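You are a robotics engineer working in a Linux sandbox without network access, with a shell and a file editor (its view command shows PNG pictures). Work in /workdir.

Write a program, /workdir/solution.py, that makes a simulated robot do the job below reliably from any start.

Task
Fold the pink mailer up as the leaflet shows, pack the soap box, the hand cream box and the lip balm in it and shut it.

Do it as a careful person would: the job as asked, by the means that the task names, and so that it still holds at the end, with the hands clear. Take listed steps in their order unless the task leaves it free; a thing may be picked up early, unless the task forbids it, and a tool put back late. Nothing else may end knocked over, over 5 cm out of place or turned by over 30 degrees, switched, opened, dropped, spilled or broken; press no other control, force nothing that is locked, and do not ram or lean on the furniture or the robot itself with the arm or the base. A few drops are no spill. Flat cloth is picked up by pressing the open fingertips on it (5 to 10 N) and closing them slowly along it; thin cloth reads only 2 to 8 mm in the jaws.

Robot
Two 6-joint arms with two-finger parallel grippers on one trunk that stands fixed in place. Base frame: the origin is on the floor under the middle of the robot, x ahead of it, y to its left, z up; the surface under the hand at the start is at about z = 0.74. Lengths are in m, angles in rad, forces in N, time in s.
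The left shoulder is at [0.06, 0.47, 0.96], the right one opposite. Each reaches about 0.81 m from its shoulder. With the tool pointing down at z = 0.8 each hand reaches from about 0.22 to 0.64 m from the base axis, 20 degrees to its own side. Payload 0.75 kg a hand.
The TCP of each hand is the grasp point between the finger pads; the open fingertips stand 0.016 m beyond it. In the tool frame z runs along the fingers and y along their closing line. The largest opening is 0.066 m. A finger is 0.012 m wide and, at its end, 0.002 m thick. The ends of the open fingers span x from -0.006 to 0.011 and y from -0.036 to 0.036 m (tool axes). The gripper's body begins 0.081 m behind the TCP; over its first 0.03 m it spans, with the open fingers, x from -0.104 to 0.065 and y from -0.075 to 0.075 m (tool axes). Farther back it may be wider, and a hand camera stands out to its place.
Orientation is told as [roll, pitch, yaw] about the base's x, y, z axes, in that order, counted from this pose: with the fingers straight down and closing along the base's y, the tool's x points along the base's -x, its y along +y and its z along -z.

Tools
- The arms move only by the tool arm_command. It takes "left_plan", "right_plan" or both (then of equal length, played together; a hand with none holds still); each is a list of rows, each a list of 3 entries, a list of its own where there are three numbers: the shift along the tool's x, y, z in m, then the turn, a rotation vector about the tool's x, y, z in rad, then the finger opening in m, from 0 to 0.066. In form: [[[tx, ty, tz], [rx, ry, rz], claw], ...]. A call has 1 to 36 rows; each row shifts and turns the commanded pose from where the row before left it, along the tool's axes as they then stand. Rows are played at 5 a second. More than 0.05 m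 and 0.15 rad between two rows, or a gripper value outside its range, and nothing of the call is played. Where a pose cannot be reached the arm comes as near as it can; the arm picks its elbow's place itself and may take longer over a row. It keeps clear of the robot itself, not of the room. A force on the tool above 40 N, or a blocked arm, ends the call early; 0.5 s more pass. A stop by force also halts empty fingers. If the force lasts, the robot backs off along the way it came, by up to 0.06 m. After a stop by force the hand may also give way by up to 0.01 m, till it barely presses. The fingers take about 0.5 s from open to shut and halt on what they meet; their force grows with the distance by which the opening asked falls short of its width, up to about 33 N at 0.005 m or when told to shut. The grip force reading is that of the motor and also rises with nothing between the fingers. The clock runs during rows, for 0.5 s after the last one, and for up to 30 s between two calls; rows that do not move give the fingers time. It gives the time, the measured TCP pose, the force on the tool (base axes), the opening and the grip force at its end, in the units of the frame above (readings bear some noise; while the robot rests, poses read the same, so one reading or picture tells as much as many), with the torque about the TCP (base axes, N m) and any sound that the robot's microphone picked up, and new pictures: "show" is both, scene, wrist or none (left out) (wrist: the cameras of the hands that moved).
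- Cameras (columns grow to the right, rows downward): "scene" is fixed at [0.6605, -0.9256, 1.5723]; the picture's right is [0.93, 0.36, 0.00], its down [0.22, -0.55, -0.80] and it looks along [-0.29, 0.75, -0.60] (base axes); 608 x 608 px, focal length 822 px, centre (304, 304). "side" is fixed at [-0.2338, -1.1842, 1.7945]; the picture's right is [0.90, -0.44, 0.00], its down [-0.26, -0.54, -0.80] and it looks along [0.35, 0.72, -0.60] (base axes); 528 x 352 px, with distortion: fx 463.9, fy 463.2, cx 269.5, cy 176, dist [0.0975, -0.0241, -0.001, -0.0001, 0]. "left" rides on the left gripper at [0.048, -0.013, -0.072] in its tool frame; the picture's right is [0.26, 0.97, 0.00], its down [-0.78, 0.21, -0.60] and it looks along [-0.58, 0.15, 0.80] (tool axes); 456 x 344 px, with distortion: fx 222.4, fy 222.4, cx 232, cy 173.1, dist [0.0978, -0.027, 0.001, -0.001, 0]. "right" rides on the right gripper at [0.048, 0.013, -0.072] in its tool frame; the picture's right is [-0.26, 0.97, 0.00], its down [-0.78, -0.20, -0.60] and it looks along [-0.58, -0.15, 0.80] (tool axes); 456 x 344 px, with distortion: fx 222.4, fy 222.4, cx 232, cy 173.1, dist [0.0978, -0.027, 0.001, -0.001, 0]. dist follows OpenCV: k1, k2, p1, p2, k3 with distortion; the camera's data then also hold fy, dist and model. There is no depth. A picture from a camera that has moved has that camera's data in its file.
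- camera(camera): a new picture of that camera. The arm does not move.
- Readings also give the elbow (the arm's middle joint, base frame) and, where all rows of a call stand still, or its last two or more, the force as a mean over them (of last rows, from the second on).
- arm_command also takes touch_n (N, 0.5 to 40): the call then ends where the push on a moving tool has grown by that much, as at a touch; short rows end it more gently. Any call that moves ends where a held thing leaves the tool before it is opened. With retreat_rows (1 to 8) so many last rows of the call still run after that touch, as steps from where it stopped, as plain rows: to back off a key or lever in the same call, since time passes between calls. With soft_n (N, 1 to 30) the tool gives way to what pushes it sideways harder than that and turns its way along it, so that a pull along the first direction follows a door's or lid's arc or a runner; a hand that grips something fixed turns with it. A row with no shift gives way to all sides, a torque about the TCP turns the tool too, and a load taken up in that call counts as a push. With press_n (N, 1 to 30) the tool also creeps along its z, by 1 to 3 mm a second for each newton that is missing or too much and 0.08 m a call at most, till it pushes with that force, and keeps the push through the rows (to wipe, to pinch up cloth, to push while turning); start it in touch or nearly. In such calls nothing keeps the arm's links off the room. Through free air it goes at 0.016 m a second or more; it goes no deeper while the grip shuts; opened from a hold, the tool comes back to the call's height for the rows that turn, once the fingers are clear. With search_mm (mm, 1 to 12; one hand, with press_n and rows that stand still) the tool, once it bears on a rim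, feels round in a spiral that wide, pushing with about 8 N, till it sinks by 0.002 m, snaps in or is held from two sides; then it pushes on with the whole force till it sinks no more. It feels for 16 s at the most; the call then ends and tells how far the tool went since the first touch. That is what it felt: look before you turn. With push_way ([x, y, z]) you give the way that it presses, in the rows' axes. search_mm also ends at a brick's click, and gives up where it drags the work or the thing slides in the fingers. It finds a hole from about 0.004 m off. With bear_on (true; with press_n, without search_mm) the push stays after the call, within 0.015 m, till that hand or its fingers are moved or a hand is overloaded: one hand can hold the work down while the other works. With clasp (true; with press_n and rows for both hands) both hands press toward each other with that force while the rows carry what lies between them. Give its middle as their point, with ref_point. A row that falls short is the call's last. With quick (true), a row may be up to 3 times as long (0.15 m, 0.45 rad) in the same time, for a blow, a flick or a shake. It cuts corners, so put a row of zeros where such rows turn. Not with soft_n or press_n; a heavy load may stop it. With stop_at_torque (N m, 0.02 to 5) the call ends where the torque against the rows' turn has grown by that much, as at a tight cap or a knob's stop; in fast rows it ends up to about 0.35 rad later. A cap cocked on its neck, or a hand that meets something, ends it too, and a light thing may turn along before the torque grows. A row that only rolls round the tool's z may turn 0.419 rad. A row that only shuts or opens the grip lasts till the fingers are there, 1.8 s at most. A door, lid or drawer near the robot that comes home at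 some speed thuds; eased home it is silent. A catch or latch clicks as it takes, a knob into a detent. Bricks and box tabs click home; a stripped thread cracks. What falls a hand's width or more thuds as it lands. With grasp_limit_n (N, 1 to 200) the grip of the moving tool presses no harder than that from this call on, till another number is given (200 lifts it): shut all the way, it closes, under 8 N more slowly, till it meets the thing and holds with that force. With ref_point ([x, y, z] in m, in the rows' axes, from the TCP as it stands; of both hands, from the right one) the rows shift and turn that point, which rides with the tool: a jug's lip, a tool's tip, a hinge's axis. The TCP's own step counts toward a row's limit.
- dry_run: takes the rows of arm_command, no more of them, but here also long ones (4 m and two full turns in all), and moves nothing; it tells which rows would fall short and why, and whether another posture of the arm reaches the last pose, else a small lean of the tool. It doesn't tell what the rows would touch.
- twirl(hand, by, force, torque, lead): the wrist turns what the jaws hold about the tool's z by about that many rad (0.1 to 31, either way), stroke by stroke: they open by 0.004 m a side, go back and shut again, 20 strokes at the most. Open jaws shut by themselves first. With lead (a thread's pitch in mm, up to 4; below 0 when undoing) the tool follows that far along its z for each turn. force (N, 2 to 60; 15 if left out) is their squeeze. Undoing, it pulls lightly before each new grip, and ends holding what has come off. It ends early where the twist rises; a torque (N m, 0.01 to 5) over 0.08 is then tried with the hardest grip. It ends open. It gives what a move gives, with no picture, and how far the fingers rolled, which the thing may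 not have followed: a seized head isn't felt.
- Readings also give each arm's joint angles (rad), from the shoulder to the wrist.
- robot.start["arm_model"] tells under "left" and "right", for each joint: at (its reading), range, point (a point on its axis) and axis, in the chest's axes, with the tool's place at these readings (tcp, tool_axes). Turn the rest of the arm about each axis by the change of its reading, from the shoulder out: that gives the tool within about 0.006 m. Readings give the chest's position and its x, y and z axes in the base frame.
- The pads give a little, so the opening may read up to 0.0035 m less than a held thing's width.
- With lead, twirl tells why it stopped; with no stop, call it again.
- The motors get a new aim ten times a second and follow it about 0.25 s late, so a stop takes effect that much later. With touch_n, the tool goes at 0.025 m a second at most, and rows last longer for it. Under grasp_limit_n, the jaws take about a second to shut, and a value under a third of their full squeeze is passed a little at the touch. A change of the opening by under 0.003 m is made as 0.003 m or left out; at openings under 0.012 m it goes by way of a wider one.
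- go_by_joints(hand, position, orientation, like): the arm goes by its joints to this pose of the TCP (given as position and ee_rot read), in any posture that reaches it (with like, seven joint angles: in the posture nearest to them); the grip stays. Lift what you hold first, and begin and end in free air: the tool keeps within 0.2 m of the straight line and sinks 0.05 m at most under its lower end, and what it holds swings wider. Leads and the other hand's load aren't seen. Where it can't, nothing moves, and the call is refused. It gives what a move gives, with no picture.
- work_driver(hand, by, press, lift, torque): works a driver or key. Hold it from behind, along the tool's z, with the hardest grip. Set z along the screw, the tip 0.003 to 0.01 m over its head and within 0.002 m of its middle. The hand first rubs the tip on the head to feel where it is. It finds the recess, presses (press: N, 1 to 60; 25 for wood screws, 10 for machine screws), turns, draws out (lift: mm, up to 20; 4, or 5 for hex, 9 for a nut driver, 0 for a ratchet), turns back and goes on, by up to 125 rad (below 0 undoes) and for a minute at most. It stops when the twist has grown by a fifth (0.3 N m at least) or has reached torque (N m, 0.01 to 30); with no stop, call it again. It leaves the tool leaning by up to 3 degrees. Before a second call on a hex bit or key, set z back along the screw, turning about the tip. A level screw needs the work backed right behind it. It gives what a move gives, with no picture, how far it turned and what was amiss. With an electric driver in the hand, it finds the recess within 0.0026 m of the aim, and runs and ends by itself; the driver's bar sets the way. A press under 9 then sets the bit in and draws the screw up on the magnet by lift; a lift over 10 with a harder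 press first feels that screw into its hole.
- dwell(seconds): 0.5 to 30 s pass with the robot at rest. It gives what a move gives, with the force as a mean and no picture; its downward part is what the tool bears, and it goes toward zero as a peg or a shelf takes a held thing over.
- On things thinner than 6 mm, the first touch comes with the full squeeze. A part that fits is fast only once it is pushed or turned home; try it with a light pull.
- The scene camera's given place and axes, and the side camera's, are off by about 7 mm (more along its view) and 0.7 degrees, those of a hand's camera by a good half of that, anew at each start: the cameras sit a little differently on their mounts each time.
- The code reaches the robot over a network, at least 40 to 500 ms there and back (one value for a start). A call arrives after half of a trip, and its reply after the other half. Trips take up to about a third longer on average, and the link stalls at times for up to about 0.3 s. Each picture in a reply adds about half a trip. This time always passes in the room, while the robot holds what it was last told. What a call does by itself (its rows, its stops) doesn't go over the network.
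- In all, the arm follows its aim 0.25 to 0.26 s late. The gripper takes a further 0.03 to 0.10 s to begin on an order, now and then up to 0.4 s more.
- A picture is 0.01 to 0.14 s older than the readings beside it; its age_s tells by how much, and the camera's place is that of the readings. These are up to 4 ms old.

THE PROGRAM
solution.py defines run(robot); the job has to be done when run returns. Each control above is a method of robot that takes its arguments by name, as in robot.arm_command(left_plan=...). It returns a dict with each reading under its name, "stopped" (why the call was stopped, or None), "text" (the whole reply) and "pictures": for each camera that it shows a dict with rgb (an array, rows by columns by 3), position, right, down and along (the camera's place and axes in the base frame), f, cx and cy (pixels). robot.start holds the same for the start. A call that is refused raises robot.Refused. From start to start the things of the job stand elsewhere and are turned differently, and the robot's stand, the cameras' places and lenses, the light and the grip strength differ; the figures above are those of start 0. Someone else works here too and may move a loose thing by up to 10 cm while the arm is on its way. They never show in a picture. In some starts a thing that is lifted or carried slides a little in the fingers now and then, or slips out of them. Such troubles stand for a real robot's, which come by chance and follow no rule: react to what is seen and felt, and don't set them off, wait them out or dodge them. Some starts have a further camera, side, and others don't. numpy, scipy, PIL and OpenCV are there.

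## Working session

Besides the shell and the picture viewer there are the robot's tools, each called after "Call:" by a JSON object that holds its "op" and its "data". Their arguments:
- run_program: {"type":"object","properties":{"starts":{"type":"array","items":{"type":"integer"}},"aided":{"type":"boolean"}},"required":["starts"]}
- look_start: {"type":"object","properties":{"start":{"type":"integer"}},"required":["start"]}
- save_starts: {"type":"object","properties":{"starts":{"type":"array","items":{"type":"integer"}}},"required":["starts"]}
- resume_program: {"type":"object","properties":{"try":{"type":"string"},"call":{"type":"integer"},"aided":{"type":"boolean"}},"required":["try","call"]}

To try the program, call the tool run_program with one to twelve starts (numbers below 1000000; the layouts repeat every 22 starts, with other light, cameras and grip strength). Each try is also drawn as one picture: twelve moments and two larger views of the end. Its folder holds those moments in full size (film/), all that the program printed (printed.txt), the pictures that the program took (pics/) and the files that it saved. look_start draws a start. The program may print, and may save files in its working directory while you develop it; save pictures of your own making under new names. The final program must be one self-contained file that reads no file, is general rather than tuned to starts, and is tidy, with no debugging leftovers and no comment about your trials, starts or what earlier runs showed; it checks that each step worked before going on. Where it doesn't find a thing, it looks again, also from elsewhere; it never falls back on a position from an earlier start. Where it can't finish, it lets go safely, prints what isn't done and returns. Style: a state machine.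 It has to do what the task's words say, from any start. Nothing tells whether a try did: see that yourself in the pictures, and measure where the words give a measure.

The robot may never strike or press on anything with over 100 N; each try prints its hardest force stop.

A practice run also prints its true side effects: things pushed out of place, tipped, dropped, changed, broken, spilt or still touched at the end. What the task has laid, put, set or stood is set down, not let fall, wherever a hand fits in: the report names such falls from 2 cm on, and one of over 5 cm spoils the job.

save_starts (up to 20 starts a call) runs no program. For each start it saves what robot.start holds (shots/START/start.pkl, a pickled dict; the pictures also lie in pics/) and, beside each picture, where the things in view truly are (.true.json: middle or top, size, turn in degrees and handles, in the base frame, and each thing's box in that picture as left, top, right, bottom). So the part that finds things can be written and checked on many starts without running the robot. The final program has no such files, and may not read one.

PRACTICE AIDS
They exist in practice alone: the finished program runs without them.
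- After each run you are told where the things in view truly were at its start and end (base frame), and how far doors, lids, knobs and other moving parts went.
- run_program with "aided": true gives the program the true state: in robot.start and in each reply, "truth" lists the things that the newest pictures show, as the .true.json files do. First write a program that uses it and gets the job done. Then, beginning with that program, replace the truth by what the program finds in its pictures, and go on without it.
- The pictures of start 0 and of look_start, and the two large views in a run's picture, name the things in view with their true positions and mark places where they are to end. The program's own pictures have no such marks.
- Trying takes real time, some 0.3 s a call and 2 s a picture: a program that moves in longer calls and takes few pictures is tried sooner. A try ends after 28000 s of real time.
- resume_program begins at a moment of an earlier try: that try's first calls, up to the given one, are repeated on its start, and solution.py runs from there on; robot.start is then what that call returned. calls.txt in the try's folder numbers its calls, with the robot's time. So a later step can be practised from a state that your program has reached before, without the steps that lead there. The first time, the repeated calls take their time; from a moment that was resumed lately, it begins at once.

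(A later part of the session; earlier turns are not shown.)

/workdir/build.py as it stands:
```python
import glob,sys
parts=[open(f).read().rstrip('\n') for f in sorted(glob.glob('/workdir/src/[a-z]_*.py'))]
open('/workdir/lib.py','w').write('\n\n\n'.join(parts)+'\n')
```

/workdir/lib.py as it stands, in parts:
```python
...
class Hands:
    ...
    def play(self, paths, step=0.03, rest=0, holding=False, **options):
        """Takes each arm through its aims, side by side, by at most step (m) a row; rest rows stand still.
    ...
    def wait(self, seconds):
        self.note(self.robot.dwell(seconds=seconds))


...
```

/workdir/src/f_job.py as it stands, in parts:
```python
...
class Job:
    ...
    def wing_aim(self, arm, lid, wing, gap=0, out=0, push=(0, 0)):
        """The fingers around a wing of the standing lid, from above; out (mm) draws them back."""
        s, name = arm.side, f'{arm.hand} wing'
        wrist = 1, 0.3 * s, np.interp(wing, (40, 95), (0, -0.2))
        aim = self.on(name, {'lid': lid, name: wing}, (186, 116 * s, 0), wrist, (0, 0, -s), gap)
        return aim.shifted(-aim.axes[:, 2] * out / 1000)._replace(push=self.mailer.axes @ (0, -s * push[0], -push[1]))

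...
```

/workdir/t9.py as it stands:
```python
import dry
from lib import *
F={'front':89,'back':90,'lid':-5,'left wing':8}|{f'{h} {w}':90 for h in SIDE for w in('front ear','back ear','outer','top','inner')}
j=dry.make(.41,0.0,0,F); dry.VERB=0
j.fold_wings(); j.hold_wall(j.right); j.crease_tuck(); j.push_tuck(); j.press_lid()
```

```bash
cd /workdir && sed -n 330,641p src/f_job.py
```

```text
            self.lift_edge(arm, (0, 228.5 * s), (0, -s), 130, (0, 1, 0), 45)
            self.look([arm], 0.003, **{f'{arm.hand}_outer': (0, 45)})
            if self.mailer.folds[f'{arm.hand} outer'] > 9:
                break
        self.hands.travel(arm, self.parked(arm))
        self.leave_base(holder)

    def wall_aim(self, arm, outer, roll, force):
        """The inner fingertip against the side flap, as that is raised and then bent over by the angle roll."""
        s, hand = arm.side, arm.hand
        folds = {f'{hand} outer': outer, f'{hand} top': 0.82 * roll, f'{hand} inner': 0.18 * roll}
        stage = outer + roll
        wrist = (np.interp(stage, (20, 100, 145), (0.12, -0.1, -0.55)), s * np.interp(stage, (20, 70, 110, 165), (0.5, 0.42, 0.3, 0.03)), 1)
        twist = np.radians(np.interp(stage, (30, 90), (35, 0)))
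        aim = self.against(f'{hand} inner', folds, (8, s * (229 if roll < 15 else 196)), wrist, (s * np.sin(twist), -np.cos(twist), 0),
                           0.048 if roll > 50 else 0, s, force, np.interp(roll, (0, 90), (2, 0)))
        if roll >= 15:
            return aim
        depth = np.interp(outer, (30, 80), (0.014, 0.038))
        bulk = (0.38 * depth - 0.001) * np.cos(twist) + (0.47 * depth + 0.005) * np.sin(twist)
        return aim.shifted(aim.axes @ vec(bulk * np.sin(twist), -s * bulk * np.cos(twist), depth))

    def astride(self, arm, outside, height, gap, inward, down):
        """The fingers to both sides of a side wall, told by the outer fingertip."""
        s = arm.side
        u, lean = np.interp(height, (28, 56), (41, 12)), np.interp(height, (28, 56), (0.81, 0.55))
        return self.at((u, s * outside, height), (-lean, 0, 1), (0, -1, 0), gap, -s, (0, -s * inward, -down))

    def right_back_wall(self, arm):
        s, name, start = arm.side, f'{arm.hand} back ear', self.mailer.folds['back']

        def aim(angle, gap, push=(0, 0, 0)):
            return self.on(name, {'back': angle, name: 86}, (93, 130 * s, 0), (1, 0.72 * s, 0), (0, 0, -s), gap)._replace(push=self.mailer.axes @ push)

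        around = aim(start, 0.036)
        self.hands.travel(arm, around.shifted(-0.06 * around.axes[:, 2]))
        self.hands.settle(arm, 0.002)
        self.hands.go(arm, around, step=0.012)
        self.hands.go(arm, aim(start, 0), rest=3)
        st(self, 'ear pinched', arm)
        self.hands.go(arm, *[aim(angle, 0, push) for angle, push in ((start + 4, (-2, 0, -6)), (90, (-2, 0, -10)))], step=0.003)
        self.mailer = self.mailer.folded({'back': 90})
        st(self, 'upright', arm)
        truth(self, ('scene', arm.hand))

    def withdraw(self, arm, gap, distance):
        """Lets go, and backs out along the fingers."""
        free = arm.where()._replace(gap=arm.aim.gap)
        self.hands.go(arm, free, free._replace(gap=gap), rest=2)
        self.hands.go(arm, arm.aim.shifted(-distance * arm.aim.axes[:, 2]))

    def roll_wall(self, arm):
        s, holder, hand = arm.side, self.hands.other(arm), arm.hand
        self.hold_base(holder, 22)
        self.look_from(arm, 0.006, **{f'{hand}_outer': (5, 45)})
        start = self.mailer.folds[f'{hand} outer']
        outside = self.wall_aim(arm, start, 0, 0).shifted(self.mailer.axes @ vec(0, 0.012 * s, -0.003))
        self.hands.travel(arm, outside.shifted(vec(0, 0, 0.09)), outside)
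        self.hands.settle(arm, 0.002)
        for steps in ([(angle, 0, 2) for angle in np.linspace(start, 90, 7)], [(89, roll, 5) for roll in (15, 30, 45, 60, 75)]):
            self.hands.go(arm, *[self.wall_aim(arm, *step) for step in steps], step=0.008)
            wlog(self, 'raised', arm)
        first = self.mailer.folds[f'{holder.hand} outer'] < 45
        self.leave_base(holder)
        if first:
            self.right_back_wall(holder)
        else:
            self.press_wall(holder, 0, 15)
        return first

    def bend_wall(self, arm):
        for steps in (((115, 74, 0.048, 0, 6), (114, 56, 0.044, -2, 6)),
                      ((105, 54, 0.034, 0, 7), (100, 52, 0.024, 3, 8), (100, 44, 0.021, 3, 6))):
            self.hands.go(arm, *[self.astride(arm, *step) for step in steps], step=0.003)
            wlog(self, 'rolled', arm)
        self.hands.go(arm, self.astride(arm, 100, 28, 0.026, 2, 3), self.astride(arm, 100, 21, 0.028, 1, 2), step=0.005)
        self.insist(arm, (1, 0, 1))
        wlog(self, 'low', arm)

    def lock_wall(self, arm):
        """Shuts the wall between the fingers, and presses its tabs home with the gripper's rail."""
        clicks = self.hands.clicks
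        high = self.astride(arm, 100, 21, 0.01, 0, 0).told_by(0)
        for gap in 0, 0.0102, 0.0095, 0.011:
            self.hands.go(arm, high._replace(gap=gap), rest=4, grasp_limit_n=19)
            wlog(self, 'shut', arm)
            self.hands.go(arm, arm.aim.shifted(vec(0, 0, -0.009))._replace(push=vec(0, 0, -16)), step=0.003, grasp_limit_n=7)
            wlog(self, 'slid', arm)
            self.bear(arm, (0, 0, -28))
            wlog(self, 'pressed', arm)
            if self.hands.clicks > clicks:
                return True
            self.hands.go(arm, high._replace(gap=0.02), step=0.005)
        return False

    def leave_wall(self, arm, first):
        s, holder, hand = arm.side, self.hands.other(arm), arm.hand
        self.mailer = self.mailer.moved(*self.mailer.axes[:2, 1] * (self.mailer.local(arm.where().point)[1] - 94.8 * s) / 1000, 0)
        self.withdraw(arm, 0.02, 0.1)
        self.mailer = self.mailer.folded({f'{hand} {name}': 90 for name in ('outer', 'top', 'inner', 'front ear', 'back ear')} | {'front': 88, 'back': 91})
        self.withdraw(holder, 0.03 if first else 0, 0.07)
        self.look_around(0.01, lid=(-15, 5))

    def press_wall(self, arm, u, force):
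        aim = self.at((u, 92.5 * arm.side, 66), (-0.55, 0.15 * arm.side, 1), (0, 1, 0), 0)
        self.hands.travel(arm, aim.shifted(vec(0, 0, 0.025)))
        self.land(arm, aim, force)

    # ------------------------------------------------------------ the things to pack

    def scan(self):
        """Looks over the table to both sides of the mailer."""
        views = {arm: [] for arm in (self.left, self.right)}
        for ahead, x, y in (0.42, -0.55, 0), (0.52, -0.25, -0.5), (0.34, 0.05, -0.5), (0.42, 0.05, 0.5):
            aims = {}
            for arm, lean in product(views, (0.2, 0.6, 1)):
                aim = self.viewpoint(arm, vec(ahead, 0.33 * arm.side, TABLE), (x * lean, y * lean * arm.side, 1), 0.37)
                if arm not in aims or aim.clearance(rim_points(self.mailer)) > 0.05:
                    aims[arm] = aim
            self.hands.travel_both(aims)
            for arm in views:
                views[arm].append(self.eyes.from_hand(arm))
        self.hands.travel_both({arm: self.parked(arm) for arm in views})
        return views[self.left] + views[self.right] + self.eyes.from_room()

    def obstacles(self, but):
        things = [self.mailer] + [item for name, item in self.items.items() if name != but]
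        platform = [(0.18, y, z) for y in np.arange(-0.6, 0.6, 0.02) for z in (0.79, 0.81, 0.83)]
        points = np.vstack([self.clutter, platform] + [rim_points(thing)[::3] for thing in things] + [face_points(self.mailer)])
        return points[points[:, 2] > TABLE + 0.008]

    def hand_for(self, item):
        return self.left if item.centre[1] > 0 else self.right

    def grasp_of(self, item, packing):
        """The best way to take the item from above, or None; for packing, only a way that also fits into the box."""
        arm, obstacles, ways = self.hand_for(item), self.obstacles(item.name), []
        headings = range(0, 360, 20) if item.round else (0, 180, 10, -10, 170, 190)
        for heading, pitch, roll, offset in product(headings, (15, 23, 7, 31, -3, -15, -27), (0, 6, -6, 13, -13), (0, 0.015, -0.015)):
            if not (packing and (pitch < -5 or abs(roll) > 6) or offset and (packing or item.round)):
                skew = 0 if item.round else abs((heading + 90) % 180 - 90)
                ways.append((abs(pitch - 15) / 10 + abs(roll) / 5 + skew / 9 + abs(offset) / 0.012, heading, pitch, roll, offset))
        for margin in 0.02, 0.01:
            for _, heading, pitch, roll, offset in sorted(ways):
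                gap = min(item.width + 0.022, OPEN)
                point = item.centre * (1, 1, 0) + item.axes[:, 0] * offset + (0, 0, TABLE + 0.0045 + gap / 2 * np.radians(abs(roll)))
                aim = Aim(point, rz(item.yaw + heading) @ rx(roll) @ leaning(pitch), gap)
                if aim.clearance(obstacles) > margin and arm.reaches(aim) and arm.reaches(aim.shifted(vec(0, 0, 0.085))):
                    return aim
        return None

    def way_to(self, arm, goal, obstacles, rises):
        """The lowest of the clear ways up, across and down to the goal."""
        start, ways = arm.aim._replace(push=vec(0, 0, 0)), []
        turning_place = vec(0.33, 0.27 * arm.side, 0)
        for rise, detour in product(rises, (False, True)):
            height = max(start.point[2], goal.point[2], TABLE + rise)
            stops = [start] + [start._replace(point=turning_place), goal._replace(point=turning_place)] * detour + [goal]
            aims = arm.route([aim._replace(point=vec(*aim.point[:2], height)) for aim in stops] + [goal])
            room = min(a.toward(b, share).clearance(obstacles) for a, b in zip(aims[:-2], aims[1:]) for share in (0.25, 0.5, 0.75, 1))
            ways.append((room, aims))
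            if room > 0.02:
                break
        log('   way', len(ways), round(max(w[0] for w in ways) * 1000))
        return max(ways, key=lambda way: way[0])[1]

    def pick(self, name, packing):
        """Takes an item; gives how it lies in the hand (its centre and axes in the frame of the hand's aim), or None."""
        item, obstacles = self.items[name], self.obstacles(name)
        arm, grasp = self.hand_for(item), self.grasp_of(item, packing)
        over = grasp.shifted(vec(0, 0, 0.06))
        self.hands.travel(arm, *self.way_to(arm, over, obstacles, (0.1, 0.17, 0.25)))
        found = fit_item(self.eyes.from_hand(arm), item, [0.01, 0.01, 0.002, 0.01, 0.01, 0.15])
        if found is None:
            return None
        twist = rz(found.yaw - item.yaw)
        grasp = grasp._replace(point=vec(*(found.centre + twist @ (grasp.point - item.centre))[:2], grasp.point[2]), axes=twist @ grasp.axes)
        self.items[name] = item = Item.lying(name, *found.centre[:2], found.yaw)
        self.hands.travel(arm, grasp.shifted(vec(0, 0, 0.022)), step=0.02)
        self.hands.settle(arm, 0.002)
        self.hands.go(arm, grasp, step=0.01)
        self.hands.go(arm, grasp._replace(gap=0), grasp_limit_n=8)
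        st(self, f'gripped {self.hands.reply[arm.hand + "_grasp_force"]}', arm)
        hand = arm.where()
        held = item._replace(centre=(item.centre - hand.point) @ hand.axes * (1, 0, 1), axes=hand.axes.T @ item.axes)
        self.hands.go(arm, arm.aim.shifted(vec(0, 0, 0.03)), step=0.01, holding=True)
        return held

    def look_at_load(self, arm, held):
        """Measures anew how an item lies in the hand."""
        view = self.eyes.from_hand(arm)
        hand = arm.where()
        found = fit_item(view, held._replace(centre=hand.point + hand.axes @ held.centre, axes=hand.axes @ held.axes),
                         [0.005, 0.005 if held.round else 0.002, 0.002, 0.03, 0.1, 0.08])
        return found and held._replace(centre=(found.centre - hand.point) @ hand.axes, axes=hand.axes.T @ found.axes)

    def pack(self, name):
        arm = self.hand_for(self.items[name])
        held = self.pick(name, True)
        ready = self.at((0, PLACES[name][0][1], 95), (0, 0, 1), (0, -1, 0), 0)._replace(axes=self.mailer.axes @ leaning(15))
        self.hands.travel(arm, *self.way_to(arm, ready, self.obstacles(name), (0.095, 0.17, 0.25)), step=0.025, holding=True)
        held = self.look_at_load(arm, held) or held
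        self.look([arm], 0.004)
        skew = 0 if held.round else (held._replace(axes=leaning(15) @ held.axes).yaw + 90) % 180 - 90
        axes = self.mailer.axes @ rz(-skew) @ leaning(15)

        def aim(u, v, rise):
            return Aim(self.mailer.point(u, v, CARD + rise + SHAPES[name].half[2] * 1000) - axes @ held.centre, axes, 0)

        first, last = PLACES[name][0], PLACES[name][-1]
        self.hands.travel(arm, aim(*first, 70), holding=True)
        self.hands.settle(arm, 0.002)
        self.hands.go(arm, aim(*first, 25), step=0.012, holding=True)
        self.hands.settle(arm, 0.002)
        st(self, 'in box', arm)
        if first != last:
            self.hands.go(arm, aim(*first, 4), aim(*last, 4), step=0.006, holding=True)
            self.insist(arm, (1, 1, 0))
        self.hands.go(arm, arm.aim.shifted(vec(0, 0, aim(*last, -1).point[2] - arm.aim.point[2]))._replace(push=vec(0, 0, -2)), step=0.006)
        st(self, 'set down', arm)
        self.withdraw(arm, arm.gap + 0.009, 0.1)
        self.items[name] = Item.lying(name, *self.mailer.point(*last, 0)[:2], self.mailer.yaw, CARD / 1000)
        self.hands.travel(arm, *self.way_to(arm, self.parked(arm), self.obstacles(name), (0.1, 0.25)))

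    # ------------------------------------------------------------ the lid

    def wing_aim(self, arm, lid, wing, gap=0, out=0, push=(0, 0)):
        """The fingers around a wing of the standing lid, from above; out (mm) draws them back."""
        s, name = arm.side, f'{arm.hand} wing'
        wrist = 1, 0.3 * s, np.interp(wing, (40, 95), (0, -0.2))
        aim = self.on(name, {'lid': lid, name: wing}, (186, 116 * s, 0), wrist, (0, 0, -s), gap)
        return aim.shifted(-aim.axes[:, 2] * out / 1000)._replace(push=self.mailer.axes @ (0, -s * push[0], -push[1]))

    def fold_wings(self):
        arms, lid = (self.left, self.right), self.mailer.folds['lid']
        wings = {arm: self.mailer.folds[f'{arm.hand} wing'] for arm in arms}
        for arm in arms:
            self.hands.travel(arm, *self.way_to(arm, self.wing_aim(arm, lid, wings[arm], 0.04, 60), self.obstacles(None), (0.2, 0.28)))
        self.hands.play({arm: [self.wing_aim(arm, lid, wings[arm], 0.036)] for arm in arms}, step=0.015)
        for arm in arms:
            self.hands.settle(arm, 0.002)
        self.hands.play({arm: [self.wing_aim(arm, lid, wings[arm])] for arm in arms}, rest=3, grasp_limit_n=200)
        st(self, 'wings', *arms)
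        for steps in (((lid, 25, 0, 2), (lid, 50, 2, 3), (0, 75, 4, 4), (3, 102, 6, 5)), ((15, 102, 6, 5), (25, 100, 6, 4), (35, 96, 4, 4)),
                      ((45, 92, 1, 4), (54, 92, 0, 4))):
            self.hands.play({arm: [self.wing_aim(arm, *step[:2], push=step[2:]) for step in steps] for arm in arms}, step=0.006)
            st(self, 'wings', *arms)
            truth(self, ('scene', 'left', 'right'))
        self.hands.wait(12)
        self.hands.play({arm: [self.wing_aim(arm, 54, 90, 0.016)] for arm in arms}, rest=2)
        self.hands.play({arm: [self.wing_aim(arm, 54, 90, 0.016, 45), self.wing_aim(arm, 54, 90, 0.016, 45).shifted(
            self.mailer.axes @ (0, 0.07 * arm.side, 0.03))] for arm in arms}, step=0.015)
        self.mailer = self.mailer.folded({'lid': 45, 'left wing': 89, 'right wing': 89})
        self.look_around(0.01, lid=(0, 60))

    def hold_wall(self, arm, force=22):
        aim = self.at((-10, 96 * arm.side, 66), (-0.2, 0.75 * arm.side, 1), (0, 1, 0), 0)
        self.hands.travel(arm, aim.shifted(self.mailer.axes @ (0, 0.03 * arm.side, 0.05)))
        self.land(arm, aim, force)

    def crease_tuck(self):
        L, start = self.left, self.mailer.folds['lid']

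        def aim(lid, tuck, gap=0, out=0, force=0):
            aim = self.on('tuck', {'lid': lid, 'tuck': tuck}, (272, 42, 0), (-0.15, 1, 0), (0, 0, -1), gap, push=(-force, 0, 0.3 * force))
            return aim.shifted(-aim.axes[:, 2] * out / 1000)

        self.hands.travel(L, aim(start, 0, 0.045, 70))
        self.hands.go(L, aim(start, 0, 0.04), step=0.015)
        self.hands.go(L, aim(start, 0), rest=3)
        st(self, 'tuck', L)
        for steps in ((start, 20, 2), (45, 40, 4)), ((45, 60, 4), (45, 82, 4)):
            self.hands.go(L, *[aim(lid, tuck, force=force) for lid, tuck, force in steps], step=0.006)
            st(self, 'tuck', L)
            truth(self, ('scene', 'left'))
        self.hands.wait(10)
        self.hands.go(L, aim(45, 65), aim(45, 48), step=0.008)
        self.withdraw(L, 0.03, 0.07)
        self.mailer = self.mailer.folded({'lid': 45, 'tuck': 45})
        self.look_from(L, 0.005, lid=(20, 60), tuck=(20, 70))

    def push_tuck(self):
        L, folds = self.left, self.mailer.folds

        def aim(lid, tuck, force=0, drag=0, off=0):
            lean = np.tan(np.radians(np.interp(lid + tuck, (90, 172), (5, 48))))
            aim = self.against('tuck', {'lid': lid, 'tuck': tuck}, (262, 30), (-lean, 0.25, 1), (0, 1, 0), 0, 0, force, off + 2)
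            return aim._replace(push=aim.push + drag * self.mailer.folded({'lid': lid, 'tuck': tuck}).frames()['tuck'][0][:, 0])

        self.hands.travel(L, aim(folds['lid'], folds['tuck'], off=50), aim(folds['lid'], folds['tuck'], off=8))
        self.hands.settle(L, 0.002)
        for steps in (((48, 60, 3, -1), (50, 80, 6, -2)), ((52, 100, 8, 0), (55, 116, 9, 3)), ((60, 116, 9, 5), (66, 113, 9, 5))):
            self.hands.go(L, *[aim(*step) for step in steps], step=0.004)
            st(self, 'tuck in', L)
            truth(self, ('scene', 'left'))
        self.hands.go(L, aim(66, 105, off=3), aim(66, 105, off=25).shifted(vec(0, 0, 0.02)), step=0.006)
        self.mailer = self.mailer.folded({'lid': 66, 'tuck': 100})
        truth(self, ('scene', 'left'))

    def press_lid(self):
        L = self.left

        def aim(lid, force=0, off=0):
            return self.against('lid', {'lid': lid}, (212, 20), (-0.1, 0.2, 1), (0, 1, 0), 0, 0, force, off)

        self.hands.travel(L, L.aim.shifted(vec(0, 0, 0.06)), aim(60, off=20))
        self.hands.go(L, *[aim(lid, 8) for lid in (66, 74, 82, 90)], step=0.005)
        self.bear(L, (0, 0, -20))
        st(self, 'lid', L)
        truth(self, ('scene', 'left'))
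        self.hands.wait(20)
        self.let_go(L, 0.08)
```

```bash
cd /workdir && cat src/e_eyes.py src/c_vision.py; cat dry.py
```

```text
# ---------------------------------------------------------------- looking

PLAY = np.radians([0.15, 0.2, 0.2, 0.7, 0.5, 0.5])


class Eyes:
    """Takes pictures and keeps the cameras' true poses."""

    def __init__(self, robot, hands):
        self.robot, self.hands = robot, hands
        self.room = {name: None for name in ('scene', 'side') if name in robot.start['pictures']}
        self.in_tool = {}
        for arm in hands.left, hands.right:
            tcp, axes, _ = arm.forward(arm.joints)
            position, camera = View(robot.start['pictures'][arm.hand]).given
            self.in_tool[arm] = (position - tcp) @ axes, axes.T @ camera

    def from_room(self):
        views = []
        for name, pose in self.room.items():
            views.append(View(self.robot.camera(camera=name)['pictures'][name]))
            views[-1].name, views[-1].arm, views[-1].pose = name, None, pose or views[-1].given
        return views

    def from_hand(self, arm):
        reply = self.robot.camera(camera=arm.hand)
        view = View(reply['pictures'][arm.hand])
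        tcp, axes, _ = arm.forward(arm.joints)
        view.name, view.arm, view.joints, view.gap = arm.hand, arm, arm.joints, arm.gap
        view.in_tool = (view.given[0] - tcp) @ axes, axes.T @ view.given[1]
        view.pose = self.hand_camera(view, arm.offsets)
        return view

    @staticmethod
    def hand_camera(view, offsets):
        tcp, axes, _ = view.arm.forward(view.joints + offsets)
        position, turned = nudged(view.in_tool, view.arm.mount)
        return tcp + axes @ position, axes @ turned

    def calibrate(self, views, blank):
        """Measures the errors of arms and cameras against the flat blank. Gives the blank's place, or None."""
        arms = self.hands.left, self.hands.right
        for arm in arms:
            mount = fit_mount([view for view in views if view.arm is arm])
            if mount is None:
                return None
            arm.mount = mount
        measured = []
        for view in views:
            rough = self.hand_camera(view, view.arm.offsets) if view.arm else view.given
            sigmas = [0.012] * 3 + [0.05 if view.arm else 0.015] * 3
            reaches = (40, 30, 24, 16, 10, 6, 4, 3) if view.arm else (20, 14, 10, 6, 4, 3)
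            fit = refine([view], lambda p: (blank, [nudged(rough, p)]), sigmas, reaches)
            if fit.share > 0.6 and fit.agree > 60:
                if view.arm:
                    tcp, _, jacobian = view.arm.forward(view.joints)
                    jacobian[:3] += np.cross(jacobian[3:].T, rough[0] - tcp).T
                    spread = (jacobian * PLAY ** 2) @ jacobian.T + np.diag([0.0007] * 3 + [0.002] * 3) ** 2
                else:
                    spread = np.diag([0.008] * 3 + [0.012] * 3) ** 2
                whiten = np.linalg.inv(np.linalg.cholesky(fit.covariance + spread))
                measured.append((view, nudged(rough, fit.values), whiten))
        if any(sum(view.arm is arm for view, _, _ in measured) < 3 for arm in arms):
            return None

        def carried(pose, change):
            return blank.origin + vec(*change[:2], 0) + rz(change[2]) @ (pose[0] - blank.origin), rz(change[2]) @ pose[1]

        def residuals(x):
            offsets = dict(zip(arms, (x[3:9], x[9:15])))
            out = [x[3:] / np.radians(2)]
            for view, pose, whiten in measured:
                model = self.hand_camera(view, offsets[view.arm]) if view.arm else view.given
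                seen = carried(pose, x)
                out.append(whiten @ np.r_[model[0] - seen[0], rotvec_of(model[1] @ seen[1].T)])
            for arm in arms:
                joints = np.mean([view.joints for view in views if view.arm is arm], axis=0)
                out.append(arm.forward(joints)[2][:3] @ offsets[arm] / 0.006)
            return np.concatenate(out)

        x = least_squares(residuals, np.zeros(15), loss='soft_l1', f_scale=2, x_scale='jac').x
        for arm, offsets in zip(arms, (x[3:9], x[9:15])):
            arm.calibrated = offsets
            arm.set_offsets(offsets)
        self.room.update({view.name: carried(pose, x) for view, pose, _ in measured if not view.arm})
        return blank.moved(*x[:3])

    def track(self, views, mailer, slack=0.01, folds=None):
        """Fits the mailer's place (known within slack, m) and the named folds (each known within a range of degrees)."""
        folds = folds or {}
        first = 3 + len(folds)
        for name, (low, high) in folds.items():
            if high - low > 30:
                mailer = max((mailer.folded({name: angle}) for angle in np.arange(low, high + 1, 6.0)),
                             key=lambda guess: overlap(views, guess))

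        def state_of(p):
            changes = p[first:].reshape(-1, 6)
            poses = [self.hand_camera(view, view.arm.calibrated + change) if view.arm else nudged(view.pose, change)
                     for view, change in zip(views, changes)]
            return mailer.moved(*p[:3]).folded({name: mailer.folds[name] + d for name, d in zip(folds, p[3:])}), poses

        sigmas = [slack, slack, slack * 400] + [min(10, (high - low) / 2) for low, high in folds.values()]
        for view in views:
            sigmas += list(PLAY) if view.arm else [0.001] * 6 if self.room[view.name] else [0.008] * 6
        fit = refine(views, state_of, sigmas, (30, 22, 16, 10, 6, 4, 3))
        found, poses = state_of(fit.values)
        for view, pose, change in zip(views, poses, fit.values[first:].reshape(-1, 6)):
            view.pose = pose
            if view.arm and fit.share > 0.6:
                view.arm.set_offsets(view.arm.calibrated + change)
        return found, fit
# ---------------------------------------------------------------- pictures

class View:
    """A picture with its camera, and maps of its colours that do not depend on the light."""

    def __init__(self, picture):
        self.rgb = np.asarray(picture['rgb'])
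        axes = np.array([picture['right'], picture['down'], picture['along']], float).T
        self.given = self.pose = np.array(picture['position'], float), Rotation.from_matrix(axes).as_matrix()
        self.focal = vec(picture['f'], picture.get('fy', picture['f']))
        self.centre = vec(picture['cx'], picture['cy'])
        self.dist = np.array(picture.get('dist', np.zeros(5)), float)
        smooth = cv2.GaussianBlur(self.rgb.astype(np.float32), (0, 0), 0.7)
        logs = np.log(smooth + 6)
        self.bright = smooth.max(axis=2) / np.percentile(smooth.max(axis=2), 90)
        magenta = logs[..., 0] + logs[..., 2] - 2 * logs[..., 1]
        warm = logs[..., 0] - logs[..., 2]
        grey = (self.bright > 0.55) & (np.abs(magenta) < 0.2) & (np.abs(warm) < 0.4)
        if grey.sum() > 500:
            magenta, warm = magenta - np.median(magenta[grey]), warm - np.median(warm[grey])
        self.dark = (self.bright < 0.3) & ((magenta < 0.45) | (self.bright < 0.12))
        pink = (magenta > 0.2) & (magenta < 0.55) & (warm > 0.05) & (warm < 0.35)
        self.bare = (self.bright > 0.45) & (pink | (np.abs(magenta) < 0.12) & (np.abs(warm) < 0.15))
        solid = cv2.morphologyEx(np.uint8(~self.bare), cv2.MORPH_OPEN, np.ones((3, 3)))
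        regions = cv2.connectedComponents(np.pad(solid, 1, constant_values=1))[1]
        self.surroundings = cv2.dilate(np.uint8(regions == regions[0, 0]), np.ones((3, 3)))[1:-1, 1:-1] > 0
        self.tints = {name: np.clip(tint, 0, 1) for name, tint in (
            ('mailer', magenta / 0.38), ('soap box', -magenta / 0.36),
            ('hand cream box', (warm - np.abs(magenta) / 2) / 0.55), ('lip balm', (magenta + 3 * np.minimum(warm, 0)) / 0.3))}

    def project(self, points, pose=None):
        position, axes = pose or self.pose
        q = (points - position) @ axes
        depth = np.maximum(q[..., 2], 1e-3)
        x, y = q[..., 0] / depth, q[..., 1] / depth
        k1, k2, p1, p2, k3 = self.dist
        r2 = np.minimum(x * x + y * y, 2.5)
        gain = 1 + r2 * (k1 + r2 * (k2 + r2 * k3))
        lens = np.stack([x * gain + (2 * p1 * x * y + p2 * (r2 + 2 * x * x)) * (r2 < 2.5),
                         y * gain + (2 * p2 * x * y + p1 * (r2 + 2 * y * y)) * (r2 < 2.5)], -1)
        return np.clip(lens * self.focal + self.centre, -2e4, 2e4)

    def inside(self, pixels, margin=0):
        rows, cols = self.dark.shape
        return ((pixels[..., 0] >= margin) & (pixels[..., 0] <= cols - 1 - margin)
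                & (pixels[..., 1] >= margin) & (pixels[..., 1] <= rows - 1 - margin))

    def normals(self, points, ways, pose):
        """Pixels of points on lines, and the lines' normals in the picture."""
        pixels = self.project(points, pose)
        along = self.project(points + 0.001 * ways, pose) - pixels
        return pixels, along[:, ::-1] * [1, -1] / (np.linalg.norm(along, axis=1, keepdims=True) + 1e-9)

    def silhouette(self, plates, pose=None, scale=1):
        position, axes = pose or self.pose
        mask = np.zeros(np.multiply(self.dark.shape, scale), np.uint8)
        for plate, R, t in plates:
            sides = np.roll(plate.outline, -1, axis=0) - plate.outline
            dense = (plate.outline[:, None] + sides[:, None] * np.linspace(0, 1, 8, endpoint=False)[:, None])
            for layer in np.linspace(-1, 1, 3 + round(plate.half[2] / 0.0006) // 4 * 4):
                points = (dense.reshape(-1, 3) + layer * plate.half) @ R.T + t
                points = points[(points - position) @ axes[:, 2] > 0.01]
                if len(points) > 2:
                    pixels = (self.project(points, pose) + 0.5) * scale - 0.5
                    cv2.fillPoly(mask, [np.round(pixels * 8).astype(np.int32)], 1, shift=3)
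        return mask


def sample(image, pixels):
    grid = np.asarray(pixels, np.float32)
    flat = grid.reshape(-1, grid.shape[-2], 2)
    values = cv2.remap(np.asarray(image, np.float32), flat, None, cv2.INTER_LINEAR, borderMode=cv2.BORDER_REPLICATE)
    return values.reshape(grid.shape[:-1])


def nudged(pose, change):
    return pose[0] + change[:3], turn(change[3:6]) @ pose[1]


def find_steps(view, tint, blind, pixels, normals, reach):
    """Along each normal, the nearest place where the tint falls away. Gives which were found, and their pixels."""
    steps = np.arange(-reach - 4, reach + 4.1)
    line = pixels[:, None] + steps[:, None] * normals[:, None]
    values, hidden = sample(tint, line), (sample(blind, line) > 0.5) | ~view.inside(line)

    def mean(profile, shifts):
        return sum(profile[:, 4 + k:len(steps) - 4 + k] for k in shifts) / len(shifts)

    drop = mean(values, (-3, -2, -1)) - mean(values, (1, 2, 3))
    usable = (mean(hidden * 1.0, (-4, -3, 3, 4)) == 0) & (drop > 0.45)
    score = np.where(usable, drop - 0.3 * np.abs(steps[4:-4]) / max(reach, 6), -1)
    best, rows = score.argmax(1), np.arange(len(pixels))
    window = values[rows[:, None], best[:, None] + np.arange(1, 8)]
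    high, low = window[:, :2].mean(1), window[:, -2:].mean(1)
    share = np.clip((window - low[:, None]) / np.maximum(high - low, 0.2)[:, None], 0, 1)
    return score[rows, best] > 0, pixels + (steps[best + 4] + share.sum(1) - 3.5)[:, None] * normals


def robust_step(residuals, p, sigmas, reach):
    """One Gauss-Newton step on residuals in pixels, with Gaussian priors about zero.

    Gives the new parameters, their covariance and the number of residuals that agree with them.
    """
    r = residuals(p)
    jacobian = np.stack([(residuals(p + step * 0.01) - r) / 0.01 for step in np.diag(sigmas)], 1)
    move = np.zeros(len(p))
    for scale in (reach / 2, reach / 3, reach / 4, reach / 5):
        weights = 0.3 / (1 + ((r + jacobian @ move) / max(scale, 0.8)) ** 2) ** 2 / max(scale, 1)
        normal = jacobian.T @ (jacobian * weights[:, None]) + np.eye(len(p))
        move = -np.linalg.solve(normal, jacobian.T @ (weights * r) + p / sigmas)
    agree = int((np.abs(r + jacobian @ move) < 1.5).sum())
    return p + move * sigmas, np.linalg.inv(normal) * np.outer(sigmas, sigmas), agree


def match_outline(view, thing, pose, reach):
    """Pairs the silhouette of a thing with the picture's edges.

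    Gives the indices of the rim points, their outward normals, the pixels found and the number of points in sight.
    """
    plates, points = thing.plates(), rim_points(thing)
    pixels, normals = view.normals(points, np.vstack([plate.ways @ R.T for plate, R, _ in plates]), pose)
    across = pixels[:, None] + vec(-3, -1, 1, 3)[:, None] * normals[:, None]
    cover = sample(view.silhouette(plates, pose, 2), (across + 0.5) * 2 - 0.5) > 0.5
    outward = cover[:, :2].all(1) & ~cover[:, 2:].any(1)
    inward = cover[:, 2:].all(1) & ~cover[:, :2].any(1)
    normals[inward] *= -1
    index = np.flatnonzero((outward | inward) & view.inside(pixels, 4) & ((points - pose[0]) @ pose[1][:, 2] > 0.02))
    if len(index) == 0:
        return index, normals[index], pixels[index], 0
    found, edges = find_steps(view, view.tints[thing.name], view.dark, pixels[index], normals[index], reach)
    in_sight = int((sample(view.dark, across[index]) < 0.5).all(1).sum())
    return index[found], normals[index][found], edges[found], in_sight


class Fit(NamedTuple):
    values: np.ndarray
    covariance: np.ndarray
    agree: int      # points of the silhouette that lie on an edge
    share: float    # their share of those in sight


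def refine(views, state_of, sigmas, reaches=(24, 16, 10, 6, 4, 3)):
    """Fits parameters so that a thing's silhouette meets the pictures'.

    state_of(parameters) gives the thing and one camera pose for each view.
    """
    sigmas = np.asarray(sigmas, float)
    fit = Fit(np.zeros(len(sigmas)), np.diag(sigmas ** 2), 0, 0.0)
    for reach in reaches:
        thing, poses = state_of(fit.values)
        matches = [match_outline(view, thing, pose, reach) for view, pose in zip(views, poses)]

        def residuals(p):
            model, cameras = state_of(p)
            points = rim_points(model)
            return np.concatenate([((view.project(points[index], pose) - edges) * normals).sum(1)
                                   for view, pose, (index, normals, edges, _) in zip(views, cameras, matches)])

        if sum(len(match[0]) for match in matches) >= 8:
            values, covariance, agree = robust_step(residuals, fit.values, sigmas, reach)
            fit = Fit(values, covariance, agree, agree / max(sum(match[3] for match in matches), 1))
    return fit


def overlap(views, thing):
    """How well a thing's silhouette covers its colour in the views, and nothing else."""
    return sum(((2 * view.tints[thing.name] - 1) * ~view.dark)[view.silhouette(thing.plates()) > 0].sum() for view in views)


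def fit_mount(views):
    """How a hand camera sits off its given pose (tool frame), from the outline of the fingertips; None if unseen."""
    lines = (((18.6, 8.8, -20), (11.5, -1.4, 11), 14), ((7, 0, 16), (1.2, 0, 16), 6), ((-1.3, 0, 13), (-6.9, 0, -20), 14))
    ways = np.vstack([[-s * unit(np.subtract(b, a) * vec(1, s, 1))] * n for s in (1, -1) for a, b, n in lines])
    finger = np.vstack([np.linspace(a, b, n) for a, b, n in lines]) / 1000

    def outline(view, p):
        play = p[6:].reshape(-1, 2)[views.index(view)]
        points = [(finger + vec(0, view.gap / 2 + shift, 0)) * (1, s, 1) for s, shift in zip((1, -1), play)]
        return view.normals(np.vstack(points), ways, nudged(view.in_tool, p))

    sigmas = np.r_[0.003, 0.003, 0.004, 0.007, 0.007, 0.007, [0.0007] * 2 * len(views)]
    values, agree = np.zeros(len(sigmas)), 0
    for reach in (24, 18, 12, 8, 5, 3):
        lines_seen = [outline(view, values) for view in views]
        steps = [find_steps(view, np.clip((0.6 - view.bright) / 0.45, 0, 1), view.bright < 0, *line, reach)
                 for view, line in zip(views, lines_seen)]

        def residuals(p):
            return np.concatenate([((outline(view, p)[0] - edges) * normals).sum(1)[found]
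                                   for view, (_, normals), (found, edges) in zip(views, lines_seen, steps)])

        values, _, agree = robust_step(residuals, values, sigmas, reach)
    log('   mount', round(agree / len(ways) / len(views), 2), values[:6] * [1e3, 1e3, 1e3, 57, 57, 57], values[6:] * 1e3)
    return values[:6] if agree > 0.4 * len(ways) * len(views) else None


def search_table(views, lying, yaws, cell, hidden=()):
    """Likely places of a flat thing, the best first: where its top covers its colour in the views, with none around.

    lying(x, y, yaw) makes the thing.
    """
    plate, _, centre = lying(0, 0, 0).plates()[0]
    x, y = np.meshgrid(np.arange(0.0, 0.8, cell), np.arange(-0.6, 0.6, cell), indexing='ij')
    grid = np.stack([x, y, np.full_like(x, centre[2] + plate.half[2])], -1)
    votes, voters = np.zeros_like(x), np.zeros_like(x)
    for view in views:
        pixels, tint = view.project(grid), view.tints[lying(0, 0, 0).name]
        blind = view.dark | view.surroundings & (tint < 0.8) | cv2.dilate(view.silhouette(hidden), np.ones((5, 5))).astype(bool)
        in_sight = view.inside(pixels) * (1 - sample(blind, pixels))
        votes += (2 * sample(tint, pixels) - 1) * in_sight
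        voters += in_sight
    reach = int(np.linalg.norm(rim_points(lying(0, 0, 0))[:, :2], axis=1).max() / cell) + 7
    evidence = np.pad(votes / np.maximum(voters, 1), reach).astype(np.float32)
    best, best_yaw = np.full_like(x, -1), np.zeros_like(x)
    for yaw in yaws:
        shape = np.zeros((2 * reach + 1, 2 * reach + 1), np.uint8)
        for plate, R, t in lying(0, 0, yaw).plates():
            cv2.fillPoly(shape, [np.round((plate.outline @ R.T + t)[:, 1::-1] / cell + reach).astype(np.int32)], 1)
        around = cv2.dilate(shape, np.ones((13, 13))) - shape
        inner = cv2.matchTemplate(evidence, (shape / shape.sum()).astype(np.float32), cv2.TM_CCORR)
        outer = cv2.matchTemplate(np.maximum(evidence, 0), (around / around.sum()).astype(np.float32), cv2.TM_CCORR)
        best_yaw[inner - outer > best] = yaw
        best = np.maximum(best, inner - outer)
    best[np.hypot(x - SHOULDER[0], np.abs(y) - SHOULDER[1]) > 0.73] = -1
    while best.max() > 0.1:
        peak = np.unravel_index(best.argmax(), best.shape)
        log('   peak', round(best[peak], 2))
        yield lying(x[peak], y[peak], best_yaw[peak])
        best[np.hypot(x - x[peak], y - y[peak]) < 0.05] = -1


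def search_blank(views):
    return next(search_table(views, Mailer, range(-180, 180, 3), 0.005), None)


def search_item(views, name, mailer):
    """Where the item lies on the table, or None."""
    disc = Item.lying(name, 0, 0, 0).round
    for guess in islice(search_table(views, partial(Item.lying, name), [0] if disc else range(0, 180, 6), 0.0025,
                                     mailer.plates() if disc else ()), 4):
        if sum(fit_item(view, guess, [0.006, 0.006, 0.001, 0.01, 0.01, 0.1]) is not None for view in views) >= 2:
            return guess
    return None


def fit_item(view, item, sigmas):
    """Moves and turns an item (by about sigmas, in m and rad along its axes) till it meets the picture; None if it does not."""
    def state_of(p):
        return item._replace(centre=item.centre + item.axes @ p[:3], axes=item.axes @ turn(p[3:] * (1, 1, not item.round))), [view.pose]

    fit = refine([view], state_of, sigmas, (20, 14, 10, 6, 4, 3))
    log('   fit', f'{fit.share:.2f}/{fit.agree}', fit.values * [1e3, 1e3, 1e3, 57, 57, 57])
    return state_of(fit.values)[0] if fit.share > 0.55 and fit.agree > 12 else None


def find_clutter(views, items):
    """Points in the other things that stand on the table: columns under places through which no view sees the table."""
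    x, y, z = np.meshgrid(np.arange(0.2, 0.62, 0.007), np.arange(-0.6, 0.6, 0.007), TABLE + np.arange(0.025, 0.16, 0.008), indexing='ij')
    grid = np.stack([x, y, z], -1).reshape(len(x), -1, 3)
    free, witnesses = np.zeros(grid.shape[:2], bool), np.zeros(grid.shape[:2])
    for view in views:
        pixels = view.project(grid)
        known = np.zeros_like(view.bare)
        for item in items:
            known |= (cv2.dilate(view.silhouette(item.plates()), np.ones((7, 7))) > 0) & (view.bright > 0.45)
        free |= view.inside(pixels) & (sample(cv2.erode(np.uint8(view.bare | known), np.ones((5, 5))), pixels) > 0.5)
        witnesses += view.inside(pixels) & (sample(~(view.bare | view.surroundings | known), pixels) > 0.5)
    lumps, _ = ndimage.label((~free & (witnesses >= 2)).reshape(x.shape), np.ones((3, 3, 3)))
    filled = (lumps > 0) & (np.bincount(lumps.ravel())[lumps] >= 5)
    return grid.reshape(*x.shape, 3)[np.logical_or.accumulate(filled[..., ::-1], axis=2)[..., ::-1]]
"""offline: plays Job methods with a perfect arm; reports reach, joints, clearances"""
import lib,pickle,numpy as np,harness,inspect,clear
from lib import *
np.set_printoptions(precision=0,suppress=True,linewidth=220)
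lib.wlog=lib.st=lib.truth=lib.save=lib.seen=lambda *a,**k:None; lib.log=lambda *a:None
class Fake:
    def __init__(s,start): s.start=start
VERB=0; STATE={}; TRACE=[]; LIMIT=6
_folded=Mailer.folded; _init=Aim.__new__
def make(x=.39,y=0,yaw=0,folds=None,start=9):
    j=Job(Fake(pickle.load(open(f'/workdir/shots/{start}/start.pkl','rb')))); j.mailer=Mailer(x,y,yaw,folds); H=j.hands
    for name in('on','against'):
        if hasattr(j,name):
            def wrap(f):
                def g(panel,folds,*a,**k):
                    aim=f(panel,folds,*a,**k); STATE[id(aim.axes)]=(aim.axes,j.mailer.folded(folds),panel); return aim
                return g
            setattr(j,name,wrap(getattr(j,name)))
    def play(paths,step=.03,rest=0,**k):
        f=[x for x in inspect.stack()[1:] if x.function not in('go','travel','play','settle')][0]
        res={a:dict(miss=0,Q=[],C={}) for a in paths}
        for aims in zip(*paths.values()):
            a0={arm:arm.aim for arm in paths}
            for i in range(1,5):
                for arm,aim in zip(paths,aims): arm.command(a0[arm].toward(aim,i/4))
                for arm,aim in zip(paths,aims):
                    r=res[arm]; r['Q'].append(arm.wanted); r['miss']=max(r['miss'],arm.miss(arm.aim,arm.wanted))
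                    s=STATE.get(id(aim.axes))
                    if i==4 or (i==2 and not s):
                        m=s[1] if s else j.mailer; TRACE.append((f.function,arm.hand,arm.aim,m))
                        for kk,v in clear.clearances(arm.aim,m,H.other(arm).aim).items(): r['C'][kk]=min(v,r['C'].get(kk,999))
        for arm,r in res.items():
            arm.joints=arm.wanted.copy(); arm.gap=arm.aim.gap; Q=np.degrees(r['Q'])
            C={k:v for k,v in r['C'].items() if v<(LIMIT+8 if k.endswith(('hand','platform','table','caddy')) else LIMIT) and ('tip' not in k or v<-1 or 'hand' in k)}
            bad=r['miss']>.001 or np.abs(Q[:,4]).min()<14 or C
            if bad or VERB: print(f'{f.function}:{f.lineno}',arm.hand[0],'MISS %.0f'%(r['miss']*1e3) if r['miss']>.001 else '',Q[-1],'Q6 %.0f'%np.abs(Q[:,4]).min() if np.abs(Q[:,4]).min()<20 else '',harness.short(clear.worst(C,5,True)))
    H.play=play; H.wait=lambda s:None; H.settle=lambda *a,**k:None; j.look=lambda *a,**k:None
    H.play({a:[j.parked(a)] for a in (j.left,j.right)})
    return j
```

```bash
cd /workdir && python - <<'E'
import re
p='src/f_job.py'; s=open(p).read()
s=s.replace("(272, 42, 0), (-0.15, 1, 0), (0, 0, -1), gap","(272, 42, 0), (0.1, 1, 0), (0, 0, 1), gap")
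s=s.replace("wrist = 1, 0.3 * s, np.interp(wing, (40, 95), (0, -0.2))","wrist = 1, 0.27 * s, np.interp(wing, (40, 95), (0, -0.2))")
s=s.replace("(186, 116 * s, 0), wrist","(189, 113.5 * s, 0), wrist")
s=s.replace("((45, 92, 1, 4), (54, 92, 0, 4))):","((45, 92, 1, 4), (58, 92, 0, 4))):")
s=s.replace("self.hands.wait(12)\n        self.hands.play({arm: [self.wing_aim(arm, 54, 90, 0.016)]","self.hands.wait(20)\n        self.hands.play({arm: [self.wing_aim(arm, 54, 90, 0.016)]")
s=s.replace("self.wing_aim(arm, 54, 90","self.wing_aim(arm, 56, 90")
open(p,'w').write(s)
E
python build.py && python t9.py 2>&1 | cut -c1-200
```

```text
fold_wings:1428 l  [ 36.  37.  68.  15.  69. -50.]  f+tip|L.wing -1, f-tip|L.wing -1, f+|L.wing -1, f-|L.wing -1
fold_wings:1428 r  [ 35.  39.  65.  16.  72. -59.]  f+|R.wing -2, f-|R.wing -2, f+tip|R.wing -1, f-tip|R.wing -1
fold_wings:1432 l  [ 49.  29.  84. -13.  48.  67.]  f+tip|L.wing -1, f-tip|L.wing -1, f+|L.wing -1, f-|L.wing -1
fold_wings:1432 r  [ 49.  29.  84. -13.  48.  67.]  f+tip|R.wing -1, f-tip|R.wing -1, f+|R.wing -1, f-|R.wing -1
fold_wings:1432 l  [ 62.  27. 110. -84.  38. 133.]  f+tip|L.wing -1, f-tip|L.wing -1, f-|L.wing -1, f+|L.wing 1
fold_wings:1432 r  [ 62.  27. 110. -84.  38. 133.]  f+tip|R.wing -1, f-tip|R.wing -1, f+|R.wing -1, f-|R.wing 1
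fold_wings:1432 l  [  69.   40.  114. -111.   62.  159.]  f+tip|L.wing -2, f-tip|L.wing -2, f-|L.wing -0, f+|L.wing 1
fold_wings:1432 r  [  69.   40.  114. -111.   62.  159.]  f+tip|R.wing -2, f-tip|R.wing -2, f+|R.wing -0, f-|R.wing 1
fold_wings:1436 l  [  69.   38.  114. -110.   59.  156.]  f-|L.wing 3
fold_wings:1436 r  [  69.   38.  114. -110.   59.  156.]  f+|R.wing 3
land:927 r  [ 38.  28. 110.  65.  24. -22.]  f+tip|R.top -1, f-tip|R.top -1
land:927 r  [ 38.  28. 110.  65.  24. -23.]  f+tip|R.top -1, f-tip|R.top -1
land:927 r  [ 38.  28. 110.  66.  24. -23.]  f+tip|R.top -1
land:927 r  [ 38.  29. 110.  67.  23. -24.]  f+tip|R.top -1, f+|R.top 6
land:927 r  [ 38.  29. 110.  67.  23. -25.]  f+tip|R.top -1, f+|R.top 4, f+|R.outer 5, f-|R.outer 5
land:927 r  [ 38.  29. 110.  68.  23. -25.]  f+tip|R.top -1, f+|R.outer 3, f+|R.top 3, f-|R.outer 5
land:927 r  [ 38.  30. 110.  69.  23. -26.]  f+tip|R.top -1, f+tip|R.front ear -1, f+|R.top 1, f+|R.outer 2, f-|R.outer 5
bear:910 r  [ 38.  30. 110.  69.  23. -26.]  f+tip|R.front ear -1, f+tip|R.top -1, f+|R.top 1, f+|R.outer 2, f-|R.outer 5
crease_tuck:1456 l  [ 37.  31. 119. 125.  67. -21.]  f+|tuck -1, f-|tuck -1, f+tip|tuck -1, f-tip|tuck -1
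crease_tuck:1459 l  [ 38.  37. 121. 132.  74. -68.]  f+|tuck -1, f-|tuck -1, f+tip|tuck -1, f-tip|tuck -1
crease_tuck:1459 l  [  37.   45.  116.  131.   81. -113.]  f+tip|tuck -1, f-tip|tuck -1, f+|tuck -1, f-|tuck -1, f+|L.wing 3
crease_tuck:1463 l  [ 38.  38. 120. 132.  76. -77.]  f+|tuck -1, f-|tuck -1, f+tip|tuck -1, f-tip|tuck -1
withdraw:1235 l  [ 38.  38. 120. 132.  76. -77.]  f-|tuck -1
push_tuck:1479 l  [ 69.  32. 100. -71.  41. 119.]  f+tip|tuck -1
push_tuck:1479 l  [ 70.  34. 101. -74.  41. 124.]  f+tip|tuck -1, f-tip|tuck -1, f+|tuck 4, f-|tuck 5
press_lid:1493 l  [54. 40. 77.  3. 51. 52.]  f-tip|lid -1, f+tip|lid -1
bear:910 l  [54. 40. 77.  3. 51. 52.]  f+|tuck -1, f-|tuck -1, f-|lid -1, f+|lid -1
let_go:941 l  [54. 34. 72.  2. 62. 52.]  f+|tuck -1, f-|tuck -1, f+tip|lid -1, f-|lid -1, f+|lid -1
```

Call:
{"op": "resume_program", "data": {"try": "066_start9", "call": 526, "aided": true}}

```text
start 9: the program ran to its end; ended at 1019 s after 80 calls; force stops 0; side effects: giveaway flap is still touched; picture: runs/068_start9/film.png
truly, at the start (base frame, m): pink mailer middle [0.342, 0.004, 0.741], turned -90.0 degrees; soap box middle [0.456, -0.199, 0.748], turned -177.0 degrees; pink mailer inside top [0.346, 0.005, 0.743], turned -90.0 degrees; hand cream box middle [0.344, -0.295, 0.748], turned 63.0 degrees; lip balm middle [0.6, 0.242, 0.748], turned 17.0 degrees; caddy handle middle [0.375, -0.405, 0.812], turned -180.0 degrees; pink mailer left outer wall middle [0.342, 0.134, 0.741], turned to -0.0 degrees (shut 90.0, open 0.0); pink mailer left wall top middle [0.341, 0.169, 0.741], turned to 0.0 degrees (shut 90.0, open 0.0); pink mailer left front ear middle [0.255, 0.124, 0.741], turned to -0.0 degrees (shut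 90.0, open 0.0); pink mailer left inner wall middle [0.341, 0.204, 0.741], turned to 0.0 degrees (shut 90.0, open 0.0); pink mailer left back ear middle [0.428, 0.125, 0.741], turned to 0.0 degrees (shut 90.0, open 0.0); pink mailer right inner wall middle [0.344, -0.195, 0.741], turned to 0.0 degrees (shut 90.0, open 0.0); pink mailer right wall top middle [0.343, -0.16, 0.741], turned to 0.0 degrees (shut 90.0, open 0.0); pink mailer front wall middle [0.255, 0.004, 0.741], turned to 0.0 degrees (shut 90.0, open 0.0); pink mailer right back ear middle [0.43, -0.115, 0.741], turned to 0.0 degrees (shut 90.0, open 0.0); pink mailer back wall middle [0.431, 0.005, 0.741], turned to -0.0 degrees (shut 90.0, open 0.0)
truly, at the end (base frame, m): pink mailer middle [0.422, 0.013, 0.742], turned -98.0 degrees; soap box middle [0.421, -0.038, 0.752], turned -2.0 degrees; pink mailer inside top [0.426, 0.012, 0.743], turned -98.0 degrees; hand cream box middle [0.425, 0.003, 0.752], turned 173.0 degrees; lip balm middle [0.432, 0.052, 0.751], turned 8.0 degrees; pink mailer tuck flap middle [0.419, 0.013, 0.918], turned to 50.9 degrees (shut 90.0, open 0.0); pink mailer right lid wing middle [0.431, -0.09, 0.851], turned to 54.6 degrees (shut 90.0, open 0.0); pink mailer lid middle [0.462, 0.007, 0.857], turned to 20.2 degrees (shut 90.0, open 0.0); pink mailer right wall top middle [0.409, -0.082, 0.805], turned to 90.2 degrees (shut 90.0, open 0.0); pink mailer front wall middle [0.366, 0.021, 0.773], turned to 89.4 degrees (shut 90.0, open 0.0); pink mailer left lid wing middle [0.458, 0.109, 0.851], turned to 54.4 degrees (shut 90.0, open 0.0); pink mailer left wall top middle [0.435, 0.107, 0.805], turned to 88.8 degrees (shut 90.0, open 0.0); pink mailer right outer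 wall middle [0.409, -0.085, 0.773], turned to 89.6 degrees (shut 90.0, open 0.0); pink mailer right inner wall middle [0.41, -0.078, 0.774], turned to 89.2 degrees (shut 90.0, open 0.0); pink mailer left front ear middle [0.404, 0.111, 0.772], turned to 89.5 degrees (shut 90.0, open 0.0); pink mailer left inner wall middle [0.435, 0.103, 0.774], turned to 90.6 degrees (shut 90.0, open 0.0)
truly, parts that move: pink mailer left outer wall turns from 90 (shut) to 0 (open) degrees: -0 at the start, -0 to 89.6 on the way, 89.6 at the end; pink mailer left wall top turns from 90 (shut) to 0 (open) degrees: 0 at the start, 0 to 88.8 on the way, 88.8 at the end; pink mailer left front ear turns from 90 (shut) to 0 (open) degrees: -0 at the start, -0 to 89.5 on the way, 89.5 at the end; pink mailer left inner wall turns from 90 (shut) to 0 (open) degrees: 0 at the start, 0 to 90.9 on the way, 90.6 at the end; pink mailer left back ear turns from 90 (shut) to 0 (open) degrees: 0 at the start, 0 to 89.5 on the way, 89.5 at the end; pink mailer right inner wall turns from 90 (shut) to 0 (open) degrees: 0 at the start, 0 to 90.5 on the way, 89.2 at the end; pink mailer right wall top turns from 90 (shut) to 0 (open) degrees: 0 at the start, 0 to 90.3 on the way, 90.2 at the end; pink mailer front wall turns from 90 (shut) to 0 (open) degrees: 0 at the start, 0 to 89.5 on the way, 89.4 at the end
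```

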